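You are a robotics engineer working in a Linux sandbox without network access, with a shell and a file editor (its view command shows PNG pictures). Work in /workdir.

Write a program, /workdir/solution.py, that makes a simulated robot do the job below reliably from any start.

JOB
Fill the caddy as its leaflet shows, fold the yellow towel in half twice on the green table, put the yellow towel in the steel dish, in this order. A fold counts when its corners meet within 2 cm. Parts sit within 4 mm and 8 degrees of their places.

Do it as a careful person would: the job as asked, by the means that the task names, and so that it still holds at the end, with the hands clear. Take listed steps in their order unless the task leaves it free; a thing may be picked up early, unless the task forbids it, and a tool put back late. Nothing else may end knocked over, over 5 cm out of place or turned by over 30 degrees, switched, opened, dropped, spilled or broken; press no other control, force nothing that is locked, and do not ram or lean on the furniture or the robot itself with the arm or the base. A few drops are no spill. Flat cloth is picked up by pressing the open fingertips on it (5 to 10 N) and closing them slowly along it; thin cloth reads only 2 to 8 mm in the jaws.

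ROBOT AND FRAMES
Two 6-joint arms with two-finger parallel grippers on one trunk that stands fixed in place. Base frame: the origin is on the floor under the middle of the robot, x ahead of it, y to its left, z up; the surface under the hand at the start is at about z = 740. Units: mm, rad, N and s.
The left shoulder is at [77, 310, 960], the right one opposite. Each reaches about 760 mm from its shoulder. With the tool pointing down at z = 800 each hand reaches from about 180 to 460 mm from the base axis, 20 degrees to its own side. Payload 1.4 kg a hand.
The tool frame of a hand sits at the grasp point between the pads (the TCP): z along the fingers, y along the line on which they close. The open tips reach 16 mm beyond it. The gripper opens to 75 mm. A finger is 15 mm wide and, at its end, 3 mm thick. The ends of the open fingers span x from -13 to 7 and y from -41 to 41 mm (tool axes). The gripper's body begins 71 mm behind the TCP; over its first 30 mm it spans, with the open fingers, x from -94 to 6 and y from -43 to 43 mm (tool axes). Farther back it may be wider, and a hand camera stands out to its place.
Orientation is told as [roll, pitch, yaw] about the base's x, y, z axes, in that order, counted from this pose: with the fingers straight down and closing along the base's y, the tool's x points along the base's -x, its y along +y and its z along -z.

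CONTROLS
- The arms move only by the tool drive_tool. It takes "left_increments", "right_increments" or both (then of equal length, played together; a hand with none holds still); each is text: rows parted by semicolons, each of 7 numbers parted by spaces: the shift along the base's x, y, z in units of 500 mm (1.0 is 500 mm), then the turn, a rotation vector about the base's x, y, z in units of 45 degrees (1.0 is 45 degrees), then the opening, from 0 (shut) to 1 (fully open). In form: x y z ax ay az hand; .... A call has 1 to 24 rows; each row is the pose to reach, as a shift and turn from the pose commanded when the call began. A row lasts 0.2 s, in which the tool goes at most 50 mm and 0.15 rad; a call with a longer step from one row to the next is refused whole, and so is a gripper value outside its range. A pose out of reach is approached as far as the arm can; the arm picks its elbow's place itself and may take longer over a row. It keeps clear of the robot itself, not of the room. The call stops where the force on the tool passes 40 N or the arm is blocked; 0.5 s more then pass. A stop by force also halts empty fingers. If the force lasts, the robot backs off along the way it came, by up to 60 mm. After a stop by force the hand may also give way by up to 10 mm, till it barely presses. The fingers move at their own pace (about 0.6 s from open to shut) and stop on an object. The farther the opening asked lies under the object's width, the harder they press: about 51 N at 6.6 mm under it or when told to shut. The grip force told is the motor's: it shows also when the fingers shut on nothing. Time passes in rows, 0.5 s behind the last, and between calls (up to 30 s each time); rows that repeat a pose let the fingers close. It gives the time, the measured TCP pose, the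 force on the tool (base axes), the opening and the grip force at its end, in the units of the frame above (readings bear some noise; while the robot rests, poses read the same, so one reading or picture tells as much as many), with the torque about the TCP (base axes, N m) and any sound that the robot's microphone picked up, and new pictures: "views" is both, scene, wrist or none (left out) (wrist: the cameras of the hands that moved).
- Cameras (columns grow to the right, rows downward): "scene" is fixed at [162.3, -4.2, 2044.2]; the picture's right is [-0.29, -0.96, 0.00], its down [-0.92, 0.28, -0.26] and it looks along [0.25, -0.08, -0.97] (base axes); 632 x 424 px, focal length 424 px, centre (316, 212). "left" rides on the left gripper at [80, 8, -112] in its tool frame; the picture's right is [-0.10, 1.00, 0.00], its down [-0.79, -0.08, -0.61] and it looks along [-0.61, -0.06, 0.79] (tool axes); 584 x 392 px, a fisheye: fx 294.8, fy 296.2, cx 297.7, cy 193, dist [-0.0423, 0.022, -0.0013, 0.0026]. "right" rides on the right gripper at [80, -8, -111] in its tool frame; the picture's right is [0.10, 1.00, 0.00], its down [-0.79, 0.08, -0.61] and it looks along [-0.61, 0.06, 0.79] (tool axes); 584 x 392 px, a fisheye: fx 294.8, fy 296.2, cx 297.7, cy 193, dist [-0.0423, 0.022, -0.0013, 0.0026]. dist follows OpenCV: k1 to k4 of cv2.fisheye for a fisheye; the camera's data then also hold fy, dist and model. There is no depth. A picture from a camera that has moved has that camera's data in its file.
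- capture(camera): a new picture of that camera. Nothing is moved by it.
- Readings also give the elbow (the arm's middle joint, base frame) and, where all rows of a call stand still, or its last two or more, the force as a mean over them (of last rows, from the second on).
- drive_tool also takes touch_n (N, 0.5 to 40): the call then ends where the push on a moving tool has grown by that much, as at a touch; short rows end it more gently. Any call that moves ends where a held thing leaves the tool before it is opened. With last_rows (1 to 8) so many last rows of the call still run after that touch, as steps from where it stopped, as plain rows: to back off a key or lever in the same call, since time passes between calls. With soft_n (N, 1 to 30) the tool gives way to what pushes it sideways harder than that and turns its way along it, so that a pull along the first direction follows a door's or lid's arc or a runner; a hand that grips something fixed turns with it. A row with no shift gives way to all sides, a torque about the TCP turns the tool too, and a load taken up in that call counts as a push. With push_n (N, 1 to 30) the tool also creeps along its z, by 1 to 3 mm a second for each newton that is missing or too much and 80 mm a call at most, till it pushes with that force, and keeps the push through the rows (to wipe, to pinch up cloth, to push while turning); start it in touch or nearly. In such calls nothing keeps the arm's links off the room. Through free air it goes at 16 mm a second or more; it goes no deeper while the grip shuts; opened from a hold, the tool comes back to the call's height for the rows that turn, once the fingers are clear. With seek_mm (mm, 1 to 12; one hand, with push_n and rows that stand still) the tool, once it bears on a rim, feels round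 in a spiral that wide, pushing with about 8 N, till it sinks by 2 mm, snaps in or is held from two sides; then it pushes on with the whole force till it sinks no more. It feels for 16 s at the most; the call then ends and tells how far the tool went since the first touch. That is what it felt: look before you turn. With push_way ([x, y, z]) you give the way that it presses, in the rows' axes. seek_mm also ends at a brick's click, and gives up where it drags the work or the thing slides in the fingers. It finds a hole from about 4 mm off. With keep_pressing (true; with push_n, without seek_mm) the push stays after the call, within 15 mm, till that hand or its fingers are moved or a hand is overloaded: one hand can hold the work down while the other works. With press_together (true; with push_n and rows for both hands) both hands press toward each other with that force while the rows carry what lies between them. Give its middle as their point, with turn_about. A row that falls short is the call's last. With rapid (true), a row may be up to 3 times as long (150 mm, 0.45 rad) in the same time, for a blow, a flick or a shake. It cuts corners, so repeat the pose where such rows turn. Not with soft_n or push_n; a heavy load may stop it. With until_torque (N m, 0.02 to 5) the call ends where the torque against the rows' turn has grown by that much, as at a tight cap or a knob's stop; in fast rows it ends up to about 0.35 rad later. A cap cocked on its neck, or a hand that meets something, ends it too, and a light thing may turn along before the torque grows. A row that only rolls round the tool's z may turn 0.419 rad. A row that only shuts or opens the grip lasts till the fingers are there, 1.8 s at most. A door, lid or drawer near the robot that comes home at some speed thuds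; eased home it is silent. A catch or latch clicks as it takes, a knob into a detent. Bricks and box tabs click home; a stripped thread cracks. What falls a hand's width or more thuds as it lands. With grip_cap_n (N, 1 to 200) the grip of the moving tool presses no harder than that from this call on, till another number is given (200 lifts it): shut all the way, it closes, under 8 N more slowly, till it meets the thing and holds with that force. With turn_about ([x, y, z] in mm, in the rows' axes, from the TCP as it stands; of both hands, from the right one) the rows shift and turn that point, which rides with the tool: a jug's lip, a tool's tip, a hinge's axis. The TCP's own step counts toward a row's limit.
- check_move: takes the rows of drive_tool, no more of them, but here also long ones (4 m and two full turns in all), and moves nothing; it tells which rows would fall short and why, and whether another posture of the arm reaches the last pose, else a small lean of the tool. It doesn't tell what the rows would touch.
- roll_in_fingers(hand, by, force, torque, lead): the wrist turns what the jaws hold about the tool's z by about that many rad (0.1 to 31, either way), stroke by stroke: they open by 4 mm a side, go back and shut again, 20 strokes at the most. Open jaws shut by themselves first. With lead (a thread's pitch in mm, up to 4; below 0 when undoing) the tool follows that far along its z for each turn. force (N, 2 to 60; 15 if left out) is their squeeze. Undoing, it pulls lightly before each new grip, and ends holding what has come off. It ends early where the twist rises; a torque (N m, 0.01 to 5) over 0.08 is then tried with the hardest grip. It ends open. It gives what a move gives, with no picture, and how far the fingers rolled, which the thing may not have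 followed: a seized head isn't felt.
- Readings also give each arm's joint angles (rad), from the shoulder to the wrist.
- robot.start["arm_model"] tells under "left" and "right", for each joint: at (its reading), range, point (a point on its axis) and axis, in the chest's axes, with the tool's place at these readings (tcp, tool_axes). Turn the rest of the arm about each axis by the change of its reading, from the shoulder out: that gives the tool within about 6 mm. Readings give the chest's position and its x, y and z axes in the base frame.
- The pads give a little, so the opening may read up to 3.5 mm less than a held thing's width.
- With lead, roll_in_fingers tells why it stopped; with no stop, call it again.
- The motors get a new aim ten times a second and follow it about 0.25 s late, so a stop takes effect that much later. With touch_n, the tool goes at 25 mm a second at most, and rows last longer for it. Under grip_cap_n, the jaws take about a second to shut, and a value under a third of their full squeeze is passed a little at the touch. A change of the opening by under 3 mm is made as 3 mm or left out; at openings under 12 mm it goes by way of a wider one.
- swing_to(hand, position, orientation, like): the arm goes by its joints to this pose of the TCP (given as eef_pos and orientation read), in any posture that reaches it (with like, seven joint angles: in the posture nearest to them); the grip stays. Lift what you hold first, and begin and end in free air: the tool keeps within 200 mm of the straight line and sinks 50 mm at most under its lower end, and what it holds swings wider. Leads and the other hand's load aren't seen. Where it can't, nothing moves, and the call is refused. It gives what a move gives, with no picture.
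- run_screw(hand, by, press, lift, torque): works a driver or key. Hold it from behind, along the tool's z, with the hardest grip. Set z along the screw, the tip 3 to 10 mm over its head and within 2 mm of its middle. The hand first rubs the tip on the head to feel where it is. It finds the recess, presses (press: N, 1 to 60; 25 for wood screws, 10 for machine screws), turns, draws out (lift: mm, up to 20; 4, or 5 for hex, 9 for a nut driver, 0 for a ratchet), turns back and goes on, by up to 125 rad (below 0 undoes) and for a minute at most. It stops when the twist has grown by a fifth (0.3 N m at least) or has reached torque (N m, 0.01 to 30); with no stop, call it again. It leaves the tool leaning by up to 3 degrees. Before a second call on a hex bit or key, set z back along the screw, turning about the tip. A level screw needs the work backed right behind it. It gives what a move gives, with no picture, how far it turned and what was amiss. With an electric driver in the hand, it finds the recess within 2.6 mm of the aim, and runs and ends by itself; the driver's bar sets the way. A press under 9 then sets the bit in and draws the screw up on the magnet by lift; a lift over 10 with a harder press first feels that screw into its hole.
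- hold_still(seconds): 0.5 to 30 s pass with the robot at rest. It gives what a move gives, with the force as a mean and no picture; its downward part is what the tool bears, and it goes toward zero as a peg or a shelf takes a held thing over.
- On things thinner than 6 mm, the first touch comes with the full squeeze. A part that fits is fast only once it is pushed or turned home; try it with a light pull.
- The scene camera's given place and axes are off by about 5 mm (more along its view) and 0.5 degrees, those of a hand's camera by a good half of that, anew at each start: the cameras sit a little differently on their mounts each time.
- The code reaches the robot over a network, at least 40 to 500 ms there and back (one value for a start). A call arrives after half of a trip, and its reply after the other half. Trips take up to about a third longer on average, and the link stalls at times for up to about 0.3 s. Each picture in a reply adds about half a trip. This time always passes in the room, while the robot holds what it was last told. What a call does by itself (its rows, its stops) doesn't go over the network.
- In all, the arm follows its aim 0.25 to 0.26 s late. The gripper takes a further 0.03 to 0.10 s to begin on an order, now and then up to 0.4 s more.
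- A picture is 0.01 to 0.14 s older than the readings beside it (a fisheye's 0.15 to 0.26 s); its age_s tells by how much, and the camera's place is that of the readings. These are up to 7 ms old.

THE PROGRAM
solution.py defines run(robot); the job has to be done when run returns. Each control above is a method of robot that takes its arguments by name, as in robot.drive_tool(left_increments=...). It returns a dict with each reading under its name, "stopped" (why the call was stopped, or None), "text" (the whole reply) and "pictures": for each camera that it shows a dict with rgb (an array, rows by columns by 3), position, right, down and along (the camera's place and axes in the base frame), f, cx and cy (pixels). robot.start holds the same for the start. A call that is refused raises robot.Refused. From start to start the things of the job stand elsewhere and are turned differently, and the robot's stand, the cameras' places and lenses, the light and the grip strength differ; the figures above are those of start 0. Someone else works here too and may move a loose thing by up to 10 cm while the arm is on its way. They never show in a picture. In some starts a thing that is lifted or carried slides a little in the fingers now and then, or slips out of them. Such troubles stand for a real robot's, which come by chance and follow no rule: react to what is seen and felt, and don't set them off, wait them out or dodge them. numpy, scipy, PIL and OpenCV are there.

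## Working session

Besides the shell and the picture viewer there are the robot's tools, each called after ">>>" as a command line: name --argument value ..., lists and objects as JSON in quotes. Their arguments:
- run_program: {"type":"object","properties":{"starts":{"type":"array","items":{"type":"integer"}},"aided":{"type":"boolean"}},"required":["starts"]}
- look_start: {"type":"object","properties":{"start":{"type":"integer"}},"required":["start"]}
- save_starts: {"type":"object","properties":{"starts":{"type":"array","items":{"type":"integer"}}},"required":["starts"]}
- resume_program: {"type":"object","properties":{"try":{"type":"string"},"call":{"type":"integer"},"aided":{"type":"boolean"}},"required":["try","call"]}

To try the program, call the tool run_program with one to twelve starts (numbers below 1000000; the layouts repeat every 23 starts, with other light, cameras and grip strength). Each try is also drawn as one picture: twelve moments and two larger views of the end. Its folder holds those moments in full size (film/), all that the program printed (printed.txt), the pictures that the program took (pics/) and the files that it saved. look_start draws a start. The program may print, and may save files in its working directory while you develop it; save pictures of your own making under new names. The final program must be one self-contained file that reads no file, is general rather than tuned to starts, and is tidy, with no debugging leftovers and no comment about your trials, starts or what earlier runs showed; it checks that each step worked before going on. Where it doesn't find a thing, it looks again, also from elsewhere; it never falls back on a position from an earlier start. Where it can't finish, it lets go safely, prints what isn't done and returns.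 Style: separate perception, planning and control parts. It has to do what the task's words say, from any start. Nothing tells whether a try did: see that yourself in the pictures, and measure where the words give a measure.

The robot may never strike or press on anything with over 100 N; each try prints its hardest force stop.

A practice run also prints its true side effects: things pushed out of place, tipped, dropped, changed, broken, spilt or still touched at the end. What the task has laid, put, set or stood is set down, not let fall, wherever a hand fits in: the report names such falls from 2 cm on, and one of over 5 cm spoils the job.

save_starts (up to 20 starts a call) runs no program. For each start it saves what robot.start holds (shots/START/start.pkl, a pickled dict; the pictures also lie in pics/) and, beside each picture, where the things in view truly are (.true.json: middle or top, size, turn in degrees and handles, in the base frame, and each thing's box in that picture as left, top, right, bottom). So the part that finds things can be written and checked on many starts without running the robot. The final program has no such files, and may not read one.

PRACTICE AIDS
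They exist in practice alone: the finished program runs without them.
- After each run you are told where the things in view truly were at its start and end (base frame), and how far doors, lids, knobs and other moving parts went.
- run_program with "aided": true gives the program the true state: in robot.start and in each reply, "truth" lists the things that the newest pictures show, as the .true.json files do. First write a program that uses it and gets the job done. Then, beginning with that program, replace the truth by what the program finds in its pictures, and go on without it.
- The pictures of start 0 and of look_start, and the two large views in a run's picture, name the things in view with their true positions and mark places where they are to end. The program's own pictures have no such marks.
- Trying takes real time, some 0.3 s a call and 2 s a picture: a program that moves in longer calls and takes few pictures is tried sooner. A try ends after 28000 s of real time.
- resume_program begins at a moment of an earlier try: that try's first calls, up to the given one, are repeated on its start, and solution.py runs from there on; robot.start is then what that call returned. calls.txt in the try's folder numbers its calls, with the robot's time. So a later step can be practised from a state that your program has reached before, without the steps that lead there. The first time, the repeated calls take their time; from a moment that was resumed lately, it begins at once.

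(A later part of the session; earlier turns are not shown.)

```bash
cd /workdir; cat src/x8.py; cat src/x5.py; cat src/x6.py
```

```text
"""dev-only: quarter turn on the table, then a page turn toward the robot"""
from x6 import *
def tips(T): return {s:T.rig.hand(s).to_world(19*UP) for s in SIDES}
def twist(T,F,goal,force=4.,side='right'):
    op,rig=T.operator,T.rig; op.park(other(side)); turn=F.frame.twist_to(goal)[5]; az=T.space.kinematics[side].azimuth(F.frame.p)
    way=[tip_pose(at_height(F.frame.p+k*(goal.p-F.frame.p),TABLE_Z+8),hand_axes(az+(k-.5)*turn)) for k in np.linspace(0,1,15)]
    T.hover(side,way[0],75.); T.press({side:way[0]},force); arm=rig.arms[side]
    rig.drive({side:[rig.calibration.reading_for(side,p).nudged(arm.give(p,-force*UP,p.to_world(FINGER_TIP*UP))) for p in way+way[-1:]]})
    note('twisted',way[-1].twist_to(rig.hand(side))*[1,1,1,57,57,57]); T.log('twisted'); T.lift_off({side:rig.hand(side)})
    F=T.measure(goal.p,bearing(goal.R[:,0])); T.yaw=bearing(F.frame.R[:,0]); note('==',T.st()); return F
def far_pinch(side,G,tilt): return Pinch(side,G.corner(1,OUTWARD[side]),INWARD_HEM[other(side)],BY_EDGE[2],1.,tilt,0.,CLOTH_Z+(LAYER if side=='left' else 3.))
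ARC=[(232,75,0.),(175,130,.05),(115,122,.45),(68,85,.8)]
def page(T,F,stub=20.,last=(20.,.9)):
    op,rig,C=T.operator,T.rig,T.planner
    G=Rectangle(F.frame@Pose((0,0,0),rot_z(-math.pi/2)),F.size[::-1]); T.yaw=bearing(G.frame.R[:,0]); tilt={}
    for s in SIDES:
        T.take_corner(far_pinch(s,G,.4)); tilt[s]=math.asin(abs(rig.hand(s).R[2,0]))
    T.log('both'); note('tilts',tilt)
    line=Pose(at_height(G.frame.to_world((-G.size[0]/2,0,0)),TABLE_Z),G.frame.R); ys={s:line.to_local(p)[1] for s,p in tips(T).items()}; note('tips',*[line.to_local(p) for p in tips(T).values()],G.size)
    def hands(x,h,c,line=line):
        for k in np.arange(c,c-.41,-.1):
            H={s:spine_hand(line.shifted(x*line.R[:,0]+h*UP),s,abs(ys[s]),(1,tilt[s]),k) for s in SIDES}
            if all(able(C,s,H[s],20.) for s in SIDES) and C.apart(H,10.): return H
        for k in np.arange(c,c+.61,.1):
            H={s:spine_hand(line.shifted(x*line.R[:,0]+h*UP),s,abs(ys[s]),(1,tilt[s]),k) for s in SIDES}
            if all(able(C,s,H[s],20.) for s in SIDES) and C.apart(H,10.): return H
    way=[hands(*a) for a in ARC]; note('cants',[H and round(math.asin(H['left'].R[2,1]),2) for H in way])
    T.carry(way[:2],16.); T.log('top'); T.carry(way[2:],16.); T.log('near')
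    T.lower_corners(Fold(2,G.size[1],TOWEL_WIDTH,1.,20.,(0,0),(0,0),()),line.shifted(3*UP),50.); note('expected',*[G.corner(-1,OUTWARD[s]).point for s in SIDES])
    end=hands(stub,*last); T.carry([hands(stub+20,45,last[1]),end],14.); rig.settle(end,1.5,1); T.log('laid'); cant=last[1]
    T.holds={}; up=math.cos(cant)*line.R[:,0]+math.sin(cant)*UP; ws=[12,18,24,30,36,40,40,40]; bs=[0,0,0,3,10,22,38,55]
    rig.drive({s:[rig.arms[s].aim.shifted(max(w-22,0)/2*up-b*line.R[:,0]+.25*b*UP) for w,b in zip(ws,bs)] for s in SIDES},{s:ws for s in SIDES}); T.log('out')
    rig.follow({s:[T.space.lifted(s,rig.hand(s),rig.hand(s).p[2]+70)] for s in SIDES},step=25)
    F=T.measure(line.to_world((70,0,0)),T.yaw); T.yaw=bearing(F.frame.R[:,0]); print('f2',rig.robot.n,T.st()); note('==',T.st()); save(op,'f2',F); return F
"""dev-only: fold 2 by the middle, two hands"""
from x4 import *
INSET=26.
def spine_hand(line,side,half,posture,cant=0.):
    sense,tilt=posture
    return tip_pose(line.to_world((0.,OUTWARD[side]*half,0.)),rot(-cant*line.R[:,1])@hand_axes(bearing(-OUTWARD[side]*sense*line.R[:,1]),sense*tilt))
def able(C,side,P,opening,rise=0.):
    return C.space.reaches(side,P,.12) and C.space.reaches(side,P.shifted(rise*UP),.08) and C.free(side,P,opening)
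def pair(C,line,half,postures,opening,cant=0.,rise=0.):
    H={s:spine_hand(line,s,half,postures[s],cant) for s in SIDES}
    return H if all(able(C,s,H[s],opening,rise) for s in SIDES) and C.apart(H,opening) else None
def spine(C,F):
    half=F.size[0]/2-INSET; line=Pose(at_height(F.frame.p,TABLE_Z+7),F.frame.R@rot_z(math.pi/2)); pivot=line.to_world((0,120.,0))
    def swung(turn): return Pose(pivot+rot_z(-turn)@(line.p-pivot)-15*turn*(rot_z(-turn)@line.R[:,1]),rot_z(-turn)@line.R)
    for tl,tr,turn in sorted(itertools.product((.3,.4,.5,.6),(0.,.1,.2,.3,.4),np.arange(.3,1.31,.1)),key=lambda c:max(c[:2])+.3*c[1]+.5*c[2]):
        post={'left':(1,tl),'right':(-1,tr)}
        t0=next((t for t in np.arange(tr,tr-.41,-.1) if able(C,'right',spine_hand(line,'right',half,(-1,t)),64.,30.)),None)
        if t0 is not None and all(pair(C,swung(turn+d),half,post,64.,0.,40.) for d in (0,-.1,.1)):
            note('spine',tl,tr,t0,turn); k=np.linspace(0,1,6)
            return line,[spine_hand(swung(s*turn),'right',half,(-1,t0+s*(tr-t0))) for s in k],swung(turn),half,post,t0
    raise Trouble('no spine')
def end_middle(T,side,frame):
    view=T.operator.look(side); M=TowelMap(frame.p,220.,1.5,CLOTH_Z+4); M.add(view,T.scene.hidden('towel'))
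    edge=M.outline[M.grid.lookup(ndimage.minimum_filter(M.quality,5),M.outline)>.05]; f=frame
    for _ in range(2):
        x,y,_=f.to_local(edge).T; sides=[(s*y>90)&(x>20)&(x<70) for s in (1,-1)]; ends=[(s*y>45)&(s*y<110)&(abs(x)<45) for s in (1,-1)]
        if min(m.sum() for m in sides+ends)<5: note('end unseen',[m.sum() for m in sides+ends]); return view.slack@frame
        ys=[np.median(y[m]) for m in sides]; (a,b)=[np.median(np.c_[x,y][m],axis=0) for m in ends]; turn=math.atan2(b[0]-a[0],a[1]-b[1])
        f=f@Pose(((a[0]+b[0])/2,np.mean(ys),0),rot_z(turn))
    note('end',side,frame.to_local(f.p),frame.twist_to(f)[5],'wide',ys[0]-ys[1]); return view.slack@f
def take_end(T,side,line,half,post,opening,force):
    pose=spine_hand(line,side,half,post); T.hover(side,pose,opening); s=OUTWARD[side]
    end=Pose(line.to_world((0,s*(half+INSET),0)),rot_z(bearing(-s*line.R[:,1]))); seen=end_middle(T,side,end)
    pose=pose.shifted(at_height(seen.to_world((INSET,0,0))-end.to_world((INSET,0,0)),0.))
    for k in range(3):
        if T.gather(side,pose,Hold(opening,0.),force,6.): return
        opening,force=min(opening+6,75),force+4; T.rig.grip({side:opening},3)
    raise Trouble('no hold')
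ST=[(180,150),(165,110),(110,70),(55,35),(0,14)]
def middle2(T,F,cant=.9,opening=60.,force=12.):
    op,rig,C=T.operator,T.rig,T.planner; op.park('left'); T.yaw=bearing(F.frame.R[:,0]); T.log('start',False)
    line,way,L,half,post,t0=spine(C,F); take_end(T,'right',line,half,(-1,t0),opening,force); T.log('one',False)
    rig.move('right',*[p.shifted(12*UP) for p in way[1:]],step=12); T.yaw=bearing(-L.R[:,1]); T.log('tugged')
    take_end(T,'left',L,half,post['left'],opening,force); T.log('both')
    tips={s:at_height(rig.hand(s).to_world(19*UP),TABLE_Z) for s in SIDES}; now,span=line_between(tips,300.); half=span/2+1.5; note('half',half)
    for x,y,beta in sorted(itertools.product((380,400,420,440),(-40,-70,-10,-100,-130,-160),np.arange(0,.91,.15)),key=lambda c:abs(c[0]-390)+abs(c[1]+110)+60*abs(c[2]-.3)):
        end=Pose((x,y,TABLE_Z),rot_z(beta)); stops=[pair(C,end.shifted(s*end.R[:,0]+h*UP),half,post,20.,cant) for s,h in ST[::-1]][::-1]
        if None not in stops: break
    else: raise Trouble('no lay')
    first=end.shifted(ST[0][0]*end.R[:,0]+ST[0][1]*UP); ups=[(now.shifted(65*UP),0.),(now.shifted(130*UP).toward(first,.3),.3*cant),(now.shifted(150*UP).toward(first,.65),.65*cant)]
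    ups=[pair(C,l,half,post,10.,c) for l,c in ups]; note('lay',x,y,beta,[u is not None for u in ups])
    T.carry([u for u in ups if u]+stops[:1],20.,3); T.yaw=beta; T.log('over')
    T.carry(stops[1:3],14.); T.log('half'); T.carry(stops[3:],14.); rig.settle(stops[-1],1.5,1); T.log('laid')
    T.holds={}; up=math.cos(cant)*heading(beta)+math.sin(cant)*UP; ws=[12,18,24,30,36,40,40,40]; bs=[0,0,0,3,10,22,38,55]
    rig.drive({s:[rig.arms[s].aim.shifted(max(w-22,0)/2*up-b*heading(beta)+.25*b*UP) for w,b in zip(ws,bs)] for s in SIDES},{s:ws for s in SIDES}); T.log('out')
    rig.follow({s:[T.space.lifted(s,rig.hand(s),rig.hand(s).p[2]+70)] for s in SIDES},step=25)
    F=T.measure(end.to_world((55,0,0)),beta); T.yaw=bearing(F.frame.R[:,0]); print('f2',rig.robot.n,T.st()); note('==',T.st()); save(op,'f2',F); return F
def place(T,x,y,yaw):
    stops=[HANG,*DRAPE,*FIRST_FOLD.over,(0.,2.,False),(55.,2.,False)]
    T.planner.fold_site=lambda pinches:T.planner.site(pinches,TOWEL_LENGTH/2+7,(x,y,yaw),stops)
def wedge(op):
    pose=op.scene.things['leaflet'].pose; slope=unit((LEAFLET_HEIGHT,0.,LEAFLET_HALF[0]))
    op.scene.things['leaflet']=Block(pose,[slope,slope*(-1,1,1),(0,1,0),(0,-1,0),UP],[LEAFLET_HALF[0]*slope[0]]*2+[LEAFLET_HALF[1]]*2+[LEAFLET_HEIGHT])
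"""dev-only: two-hand re-lay by the crease"""
from x5 import *
def edge_at(T,side,frame,reach=30.):
    """the outline near this frame (x inward), in the arm's terms"""
    view=T.operator.look(side); M=TowelMap(frame.p,130.,1.,CLOTH_Z+9); M.add(view,T.scene.hidden('towel'))
    edge=M.outline[M.grid.lookup(ndimage.minimum_filter(M.quality,5),M.outline)>.05]; x,y,_=frame.to_local(edge).T; m=(abs(y)<15)&(abs(x)<reach)
    d=np.median(x[m]) if m.sum()>4 else 0.; note('edge',side,d,m.sum(),(view.slack@frame).p-frame.p); return view.slack@frame.shifted(d*frame.R[:,0])
def lay2(T,half,post,end,cants,ST=ST):
    C,rig=T.planner,T.rig; beta=bearing(end.R[:,0])
    stops=[pair(C,end.shifted(s*end.R[:,0]+h*UP),half,post,20.,c) for (s,h),c in zip(ST,cants)]; note([s is not None for s in stops])
    now={s:rig.hand(s) for s in SIDES}; mid={s:now[s].toward(stops[0][s],.45) for s in SIDES}; mid={s:Pose(at_height(p.p,now[s].p[2]+85),p.R) for s,p in mid.items()}
    T.carry([mid,stops[0]],20.,3); T.yaw=beta; T.log('over')
    T.carry(stops[1:],14.); rig.settle(stops[-1],1.5,1); T.log('laid'); cant=cants[-1]
    T.holds={}; up=math.cos(cant)*heading(beta)+math.sin(cant)*UP; ws=[12,18,24,30,36,40,40,40]; bs=[0,0,0,3,10,22,38,55]
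    rig.drive({s:[rig.arms[s].aim.shifted(max(w-22,0)/2*up-b*heading(beta)+.25*b*UP) for w,b in zip(ws,bs)] for s in SIDES},{s:ws for s in SIDES})
    rig.follow({s:[T.space.lifted(s,rig.hand(s),rig.hand(s).p[2]+70)] for s in SIDES},step=25)
    F=T.measure(end.to_world((55,0,0)),beta); T.yaw=bearing(F.frame.R[:,0]); print('relay',rig.robot.n,T.st()); note('==',T.st()); return F
def relay2(T,F,cants,w=52.,c=.6,end=(400,-80,.15)):
    op,rig,C=T.operator,T.rig,T.planner; half=F.size[1]/2-24; line=Pose(at_height(F.frame.to_world((-F.size[0]/2,0,0)),TABLE_Z),F.frame.R); T.yaw=bearing(line.R[:,0])
    first=np.array([w/2*math.cos(c),0,3+(w/2+2.5)*math.sin(c)]); last=np.array([w*math.cos(c)-4,0,8.])
    for t in (.4,.45,.5):
        post={s:(1,t) for s in SIDES}; H=pair(C,line.shifted(line.R@first),half-4,post,w,c)
        if H: break
    else: raise Trouble('no crease hands')
    poses={}
    for s in SIDES[::-1]:
        pose=spine_hand(line.shifted(line.R@first),s,half,post[s],c); T.hover(s,pose,w); at=line.shifted(OUTWARD[s]*half*line.R[:,1])
        poses[s]=pose.shifted(edge_at(T,s,at).p-at.p)
    rig.follow({s:[p.shifted(8*UP-8*line.R[:,0]),p] for s,p in poses.items()},step=20); rig.settle(poses,1.,2)
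    sh=np.linspace(0,1,9)[1:]
    if not rig.drive({s:[rig.arms[s].aim.shifted(k*line.R@(last-first)) for k in sh] for s in SIDES},{s:list(w*(1-sh)) for s in SIDES}): note('cut',rig.reply['stopped']); rig.grip({s:0 for s in SIDES},2)
    T.holds={s:Hold(w,0) for s in SIDES}; note('widths',t,[rig.arms[s].width for s in SIDES]); T.log('shut')
    return lay2(T,half+2,post,Pose((*end[:2],TABLE_Z),rot_z(end[2])),cants)
```

```bash
cd /workdir; cat src/i_towel.py
```

```text
from h_caddy import *  # build: drop

# ======================================================================================
# Control: taking and leaving cloth
# ======================================================================================


class Hold:
    """Cloth in a hand: the opening that gathered it, and toward which finger (1 or -1 along y) its edge lies."""

    def __init__(self, opening, edge, pinch=None):
        self.opening, self.edge, self.pinch = opening, edge, pinch


class ClothHands:
    """The ways in which the hands take cloth and leave it."""

    def __init__(self, operator):
        self.operator, self.rig, self.scene, self.space = operator, operator.rig, operator.scene, operator.space
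        self.planner = ClothPlanner(self.space)
        self.holds = {}

    def map_towel(self, middle, size=150.0, cell=2.0, z=CLOTH_Z):
        """Look at the towel from above till all of its outline is well seen."""
        self.operator.park("left")
        towel = TowelMap(middle, 225.0 * cell, cell, z)
        points = Grid(np.subtract(middle[:2], size), np.add(middle[:2], size), size).points(z).reshape(-1, 3)
        for _ in range(4):
            view = self.operator.view("right", points, (300.0, 360.0, 420.0), towel.eyes)
            towel.add(view, self.scene.hidden("towel", "dish"))
            if not towel.area:
                self.scene.lost.add("towel")
                raise Trouble("the towel is not where it was")
            points = towel.doubtful(0.12)[::3]
            if len(points) < 2:
                break
            points = points + 25.0 * line_of_sight(towel.middle, points)[0]
        self.scene.things["towel"] = Heap(towel)
        return towel

    def sight(self, side, point, reach, under=0, z=CLOTH_Z):
        """The corner near the point as the hand's own camera shows it now, in the arm's terms; or None."""
        view = self.operator.look(side)
        patch = TowelMap(point, 130.0, 1.0, z)
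        patch.add(view, self.scene.hidden("towel"))
        seen = patch.corner_near(point, reach)
        return seen and (seen.uppermost(view, under) if under else seen).placed(view.slack)

    def hover(self, side, pose, opening):
        """Bring the hand to where its camera shows the cloth that it is to touch at this pose."""
        self.operator.note_arms()
        above = self.planner.sighting(side, pose, opening)
        if above is None:
            raise Trouble(f"the {side} hand cannot get at the towel")
        self.operator.go(side, above, opening, ignore=("towel",))

    def press(self, poses, force):
        """Bring the fingertips down to these poses from just above, and press them on the cloth."""
        rig = self.rig
        above = {side: pose.shifted(8.0 * UP) for side, pose in poses.items()}
        if not rig.follow({side: [pose] for side, pose in above.items()}, step=25.0):
            note('cut', rig.reply['text'][:260])
        rig.settle(above, 1.0, 2)
        rig.nudge({side: rig.arms[side].give(pose, -force * UP, pose.to_world(FINGER_TIP * UP)) - 8.0 * np.eye(6)[2]
                   for side, pose in poses.items()}, step=10.0, rest=2)

    def wipe(self, openings, still):
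        """Bring the fingers to these openings slowly; one (1 or -1 along y; 0 for neither) stays where it is."""
        arms = self.rig.arms
        changes = {side: opening - arms[side].width for side, opening in openings.items()}
        shares = np.linspace(0.0, 1.0, 2 + round(max(map(abs, changes.values())) / 7.0))[1:]
        shifts = {side: -still[side] * changes[side] / 2 * unit(at_height(self.rig.hand(side).R[:, 1], 0.0))
                  for side in openings}
        done = self.rig.drive({side: [arms[side].aim.shifted(share * shifts[side]) for share in shares] for side in openings},
                              {side: list(arms[side].width + shares * changes[side]) for side in openings})
        if not done:
            self.rig.grip(openings, 2)
        return shifts

    def gather(self, side, pose, hold, force, least, most=FULL_OPENING):
        """Shut the open fingertips on the cloth, toward the inner one, and lift it a little; tells whether they hold enough."""
        self.press({side: pose}, force)
        shift = self.wipe({side: 0.0}, {side: -0.9 * hold.edge})[side]
        self.rig.move(side, pose.shifted(0.6 * shift + 18.0 * UP), step=12.0)
        self.holds[side] = hold
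        note('pinch', side, hold.opening, force, 'tilt', tilt_of(pose) * 57, 'width', self.rig.arms[side].width)
        if not least <= self.rig.arms[side].width <= most:
            self.leave({side: pose.shifted(0.6 * shift)})
        return side in self.holds

    def take_corner(self, pinch, reach=35.0):
        """Pinch the corner, by one grasp after the other until the fingers hold all of its layers."""
        side, grasps = pinch.side, pinch.grasps
        for k, grasp in enumerate(grasps):
            self.operator.note_arms()
            pose = self.planner.beside(pinch.anew(pinch.corner, grasps[k:]))[1]
            if pose is not None:
                self.hover(side, pose, grasp.opening)
                seen = self.sight(side, pinch.corner.point, reach, pinch.corner.under, pinch.rim)
                note('sight', side, seen and (seen.point - pinch.corner.point, round(seen.flaw, 1)))
                if seen is None or seen.inward @ pinch.corner.inward < 0.8:
                    raise Trouble("the towel's corner is not where it was")
                pinch, pose = self.planner.beside(pinch.anew(seen, grasps[k:]))
            if pose is None:
                raise Trouble(f"the {side} hand cannot reach the towel's corner")
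            hold = Hold(grasp.opening, -np.sign(pose.R[:, 1] @ pinch.across), pinch)
            if self.gather(side, pose, hold, grasp.force, grasp.least, grasp.most if pinch.corner.under else FULL_OPENING):
                return
        raise Trouble(f"the {side} hand does not get hold of the towel")

    def check_holds(self):
        if any(self.rig.arms[side].width < 1.0 for side in self.holds):
            raise Trouble("the towel has slipped out of the fingers")

    def lift_off(self, poses):
        self.rig.follow({side: [self.space.lifted(side, pose, pose.p[2] + rise) or pose for rise in (10.0, 45.0)]
                         for side, pose in poses.items()}, step=15.0)

    def leave(self, poses, force=3.0):
        """Set the held cloth down, and wipe what the fingers have gathered flat again toward its edge."""
        self.press(poses, force)
        holds = {side: self.holds.pop(side) for side in poses}
        self.log('pressed', self.film)
        shifts = self.wipe({side: min(hold.opening + 12.0, FULL_OPENING) for side, hold in holds.items()},
                           {side: -hold.edge for side, hold in holds.items()})
        self.log('opened', self.film)
        self.lift_off({side: pose.shifted(shifts[side]) for side, pose in poses.items()})

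    def let_go(self):
        """Lower whatever cloth the hands still hold onto the table, open them and go up."""
        downs = {}
        for side in self.holds:
            hand = self.rig.hand(side)
            poses = (self.planner.hand_at(side, at_height(hand.p + shift, CLOTH_Z + 15.0), bearing(-hand.R[:, 0]), lean=True)
                     for shift in (0.3 * (hand.p[2] - CLOTH_Z - 40.0) * heading(0.0), np.zeros(3)))
            downs[side] = next((pose for pose in poses if self.planner.free(side, pose, 50.0)), hand)
        self.holds = {}
        if downs:
            self.rig.follow({side: [pose] for side, pose in downs.items()}, step=25.0)
            self.rig.grip({side: 50.0 for side in downs}, 3)
        for side in SIDES:
            if self.rig.hand(side).p[2] < TABLE_Z + 110.0:
                self.operator.rise(side, 60.0)

    def drag(self, drag):
        """Take a corner and draw it along; it is left at the end, unless the other hand is to take its partner."""
        side = drag.pinch.side
        self.operator.park(other(side))
        self.take_corner(drag.pinch)
        self.rig.move(side, *drag.way[:-1], drag.way[-1].shifted(12.0 * UP), step=28.0)
        self.check_holds()
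        if drag.partner is None:
            self.leave({side: drag.way[-1]})

    def haul(self, haul):
        """Take the heap by its middle and slide it along the table."""
        side = haul.side
        self.operator.park(other(side))
        self.hover(side, haul.first, 60.0)
        if not self.gather(side, haul.first, Hold(60.0, 0.0), 8.0, 1.0):
            raise Trouble(f"the {side} hand does not get hold of the towel")
        self.rig.move(side, haul.last.shifted(15.0 * UP), haul.last.shifted(6.0 * UP), step=22.0)
        self.holds.pop(side)
        self.rig.grip({side: 55.0}, 3)
        self.operator.rise(side, 70.0)


# ======================================================================================
# Control: spreading, folding and stowing the towel
# ======================================================================================


def line_between(corners, span):
    """The frame on the line from the "right" to the "left" corner, with y that way, and that line's length up to `span`."""
    across = at_height(corners["left"] - corners["right"], 0.0)
    span = min(np.linalg.norm(across), span + 3.0)
    height = (corners["left"][2] + corners["right"][2]) / 2
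    return Pose(at_height(corners["right"] + span / 2 * unit(across), height), rot_z(bearing(across) - math.pi / 2)), span


class TowelWork(ClothHands):
    """Spreads the towel, folds it twice and lays it in the dish."""

    def __init__(self, operator):
        super().__init__(operator)
        self.tried, self.left_at = [], None

    def spread(self, towel):
        """Make one move toward holding a short hem in both hands; tells whether they now do."""
        for move in filter(None, self.planner.spreading_moves(towel, self.left_at)):
            kind = (type(move), getattr(move, "partner", None) is None)
            if not any(kind == before and np.linalg.norm(move.point - point) < 15.0 for before, point in self.tried):
                break
        else:
            self.tried = []
            raise Trouble("no corner of the towel can be taken")
        self.tried = self.tried[-3:] + [(kind, move.point)]
        if isinstance(move, Haul):
            note('haul', move.side, move.first.p, move.last.p)
            self.haul(move)
            return False
        note('drag', move.pinch.side, move.pinch.hem, move.pinch.sense, move.pinch.corner.point, move.pinch.corner.flaw, move.way[-1].p, move.cost, move.partner)
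        self.drag(move)
        self.left_at = at_height(move.way[-1].to_world(TIP_REACH * UP), CLOTH_Z)
        if move.partner is not None:
            self.take_partner(other(move.pinch.side), move.partner)
        return move.partner is not None

    def take_partner(self, side, expected):
        """Find the other end of the hem that one hand holds, and take it with this one."""
        held, patch = self.rig.hand(other(side)).p, TowelMap(expected, 260.0, 2.0)
        points = Grid(expected[:2] - 70.0, expected[:2] + 70.0, 70.0).points(CLOTH_Z).reshape(-1, 3)
        for _ in range(2):
            patch.add(self.operator.view(side, points, (260.0, 320.0, 380.0), patch.eyes), self.scene.hidden("towel", "dish"))
            partner = patch.hem_end(held, INWARD_HEM[side])
            self.log_map(patch, 'partner', expected, partner and (partner.point, round(partner.flaw, 1)))
            if partner is not None:
                return self.take_corner(FIRST_FOLD.pinch(side, partner))
        raise Trouble("the hem's other corner does not lie free")

    def pinches(self):
        return {side: self.holds[side].pinch for side in SIDES}

    def hem_hands(self, line, span, *stop):
        return self.planner.hem_hands(self.pinches(), line, span, *stop)

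    def carry_hem(self, line, span, way, step=25.0, rest=1):
        """Carry the held side through these places (ahead, height), counted from a line on the table."""
        self.carry([self.hem_hands(line, span, *stop) for stop in way], step, rest)

    def carry(self, stops, step, rest=1):
        if None in stops:
            raise Trouble("the hands cannot carry the towel there")
        if not self.rig.follow({side: [stop[side] for stop in stops] for side in SIDES}, step=step, rest=rest):
            note(self.rig.reply['text'][:300])
            raise Trouble("the hands were stopped with the towel")
        self.check_holds()

    def held_line(self, fold):
        return line_between({side: at_height(self.rig.hand(side).p, CLOTH_Z) for side in SIDES}, fold.span)[0]

    def lift(self, site):
        """Lift the held hem off the table where it lies, and bring it over the site."""
        line = self.held_line(FIRST_FOLD)
        for share in (0.3, 0.6, 1.0):
            stop = (0.0, 0.6 * share * TOWEL_LENGTH)
            if share == 1.0 or self.hem_hands(line.toward(site, share), TOWEL_WIDTH, *stop):
                self.carry_hem(line.toward(site, share), TOWEL_WIDTH, [stop], 30.0, 0)

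    def hang(self, site, shake):
        self.carry_hem(site, TOWEL_WIDTH, [HANG], 35.0, 6)
        if shake:
            beats = [site.R @ beat for beat in [(30.0, 0.0, 0.0), (-20.0, 0.0, -55.0)] * 4 + [(0.0, 0.0, 0.0)] * 6]
            self.rig.drive({side: [self.rig.arms[side].aim.shifted(beat) for beat in beats] for side in SIDES}, rapid=True)
        self.log('hang')

    def lay_out(self):
        """Lay the hanging towel out away from the robot, which leaves its other hem free."""
        site = self.planner.flat_site(self.pinches())
        if site is None:
            raise Trouble("there is no room to lay the towel out")
        self.hang(site, True)
        self.carry_hem(site, TOWEL_WIDTH, LAYING)
        self.holds = {}
        self.rig.grip({side: 50.0 for side in SIDES}, 4)
        self.lift_off({side: self.rig.hand(side) for side in SIDES})
        self.scene.things["towel"].middle = site.to_world((TOWEL_LENGTH / 2, 0.0, 0.0))

    def lower_corners(self, fold, line, reach):
        """The square corners near this line's ends, each as its own hand sees it."""
        found = {}
        for side in SIDES:
            seen = self.sight(side, line.to_world((0.0, OUTWARD[side] * fold.span / 2, 0.0)), reach, 0, fold.rims[side])
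            note('lower', side, seen and (seen.point, round(seen.flaw, 1), line.R.T @ seen.inward * 10))
            if seen is not None and seen.flaw < 3.0 and seen.inward @ line.R @ unit((fold.sense, -OUTWARD[side], 0.0)) > 0.85:
                found[side] = seen.point
        return found

    def bring_over(self, fold, line):
        """Bring the held side over the half that lies on the table; gives the lower corners near this line, or None."""
        self.carry_hem(line, fold.span, fold.over, 22.0, 0)
        corners = {}
        for shift in (0.0, -40.0):
            self.carry_hem(line, fold.span, [(fold.sense * (80.0 + shift), 55.0)], 22.0)
            corners.update(self.lower_corners(fold, line.shifted(fold.sense * (shift + 10.0) * line.R[:, 0]), 65.0))
            if len(corners) == 2:
                break
        self.log('near', False)
        if len(corners) == 2 and abs(np.linalg.norm(corners["left"] - corners["right"]) - fold.span) < 12.0 * fold.layers:
            return corners
        return None

    def lay_over(self, fold, corners):
        """Set the held side down on the lower corners; gives the line between those."""
        self.carry_hem(*line_between(corners, fold.span), [(fold.sense * (fold.stub + 25.0), 30.0 + LAYER * fold.layers)], 15.0)
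        corners.update(self.lower_corners(fold, line_between(corners, fold.span)[0], 15.0))
        line, span = line_between(corners, fold.span)
        hands = self.hem_hands(line, span, fold.sense * fold.stub, 2 * LAYER * fold.layers - 4.0, fold.layers > 1)
        if hands is None:
            raise Trouble("the hands cannot set the towel down")
        self.log('before', False)
        for hold in self.holds.values():
            hold.edge *= fold.sense
        self.leave(hands, 1.0 + fold.layers)
        self.log('left')
        return line

    def fold_once(self):
        """Hang the towel by the hem that the hands hold, lay its lower half on the table and bring that hem back over it.

        Gives the line on which the corners meet; or None, if the towel could only be laid out flatter.
        """
        site = self.planner.fold_site(self.pinches())
        if site is None:
            raise Trouble("there is no room to fold the towel")
        note('site', site.p, bearing(site.R[:, 0]))
        self.lift(site)
        sound = all(hold.pinch.corner.flaw < 1.8 and self.rig.arms[side].width < 6.5 for side, hold in self.holds.items())
        note('widths', [self.rig.arms[side].width for side in SIDES])
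        for attempt in range(2 * sound):
            self.hang(site, attempt > 0)
            self.carry_hem(site, TOWEL_WIDTH, DRAPE)
            corners = self.bring_over(FIRST_FOLD, site)
            if corners is not None:
                return self.lay_over(FIRST_FOLD, corners)
        return self.lay_out()

    def fold_again(self):
        """Turn the held side of the once folded towel over onto its other side; gives the line on which the corners meet."""
        lines = self.planner.swing(self.pinches(), self.held_line(SECOND_FOLD))
        if lines is None:
            raise Trouble("there is no room to fold the towel again")
        note('swing', self.held_line(SECOND_FOLD).p, lines[-1].p, bearing(lines[-1].R[:, 0]))
        self.carry([self.hem_hands(line, SECOND_FOLD.span, 0.0, 22.0) for line in lines], 12.0)
        self.yaw = bearing(lines[-1].R[:, 0]); self.log('swung')
        corners = self.bring_over(SECOND_FOLD, lines[-1].shifted((TOWEL_WIDTH - SECOND_FOLD.stub) * lines[-1].R[:, 0]))
        if corners is None:
            raise Trouble("the towel's lower half does not lie straight")
        return self.lay_over(SECOND_FOLD, corners)

    def measure(self, middle, yaw, z=CLOTH_Z):
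        """The folded towel as a rectangle."""
        towel = self.map_towel(middle, 100.0, 1.5, z)
        folded = towel.rectangle(yaw)
        self.log_map(towel, 'rect', folded.frame.p, bearing(folded.frame.R[:, 0]), folded.size, round(folded.stray))
        return folded

    def take_top(self, folded):
        """Take the upper layer of the once folded towel by its hem."""
        self.operator.park("left")
        for side in SIDES[::-1]:
            corner = folded.corner(-1, OUTWARD[side], 1)
            self.take_corner(FIRST_FOLD.pinch(side, corner).anew(corner, UPPER_EDGE), 50.0)

    def take_side(self, folded):
        """Take both layers of the once folded towel at the ends of its left side."""
        tug = self.planner.side_tug(folded)
        if tug is None:
            raise Trouble("the hands cannot take the folded towel's side")
        note('side tug', tug.pinch.side, tug.way[0].p - tug.point)
        self.drag(tug)
        self.take_corner(tug.partner, 65.0)

    def find_dish(self):
        dish = self.scene.things["dish"].pose
        points = dish.to_world([(x, y, 15.0) for x in (-160.0, 0.0, 160.0) for y in (-130.0, 0.0, 130.0)])
        views = []
        for _ in range(2):
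            views.append(self.operator.view("right", points, (330.0, 380.0, 430.0), [view.camera.pose.p for view in views]))
        found = search_dish(views, self.scene.calibration)
        note('dish', dish.p, found and found.pose.p)
        if found is None:
            raise Trouble("the dish is not where it was")
        self.scene.things["dish"] = found

    def stow(self, folded):
        """Take all layers of the twice folded towel by the side that has the hems, carry it to the dish and lay it in."""
        self.find_dish()
        pinch, way = self.planner.hem_side_pinch(folded), self.planner.into_dish(folded.size[1], 33.0)
        if pinch is None or way is None:
            raise Trouble("the right hand cannot bring the towel to the dish")
        pose = self.planner.pinch_hand(pinch)
        self.hover("right", pose, pinch.opening)
        pose = self.operator.look("right").slack @ pose
        if not self.gather("right", pose, Hold(pinch.opening, -1.0), pinch.grasp.force, pinch.grasp.least):
            raise Trouble("the right hand does not get hold of all the layers")
        self.log('pinched')
        hand = self.rig.hand("right")
        high = self.space.lifted("right", hand.shifted(60.0 * folded.frame.R[:, 1]), way[0].p[2])
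        self.rig.move("right", hand.toward(high, 0.5).shifted(20.0 * UP), high, step=20.0)
        self.log('lifted')
        self.rig.move("right", *self.space.sweep("right", high, way[0]), step=25.0, rest=3)
        self.check_holds()
        self.log('over')
        self.rig.move("right", *way[1:-1], step=14.0)
        self.log('laid')
        self.leave({"right": way[-1]}, 4.0)
```

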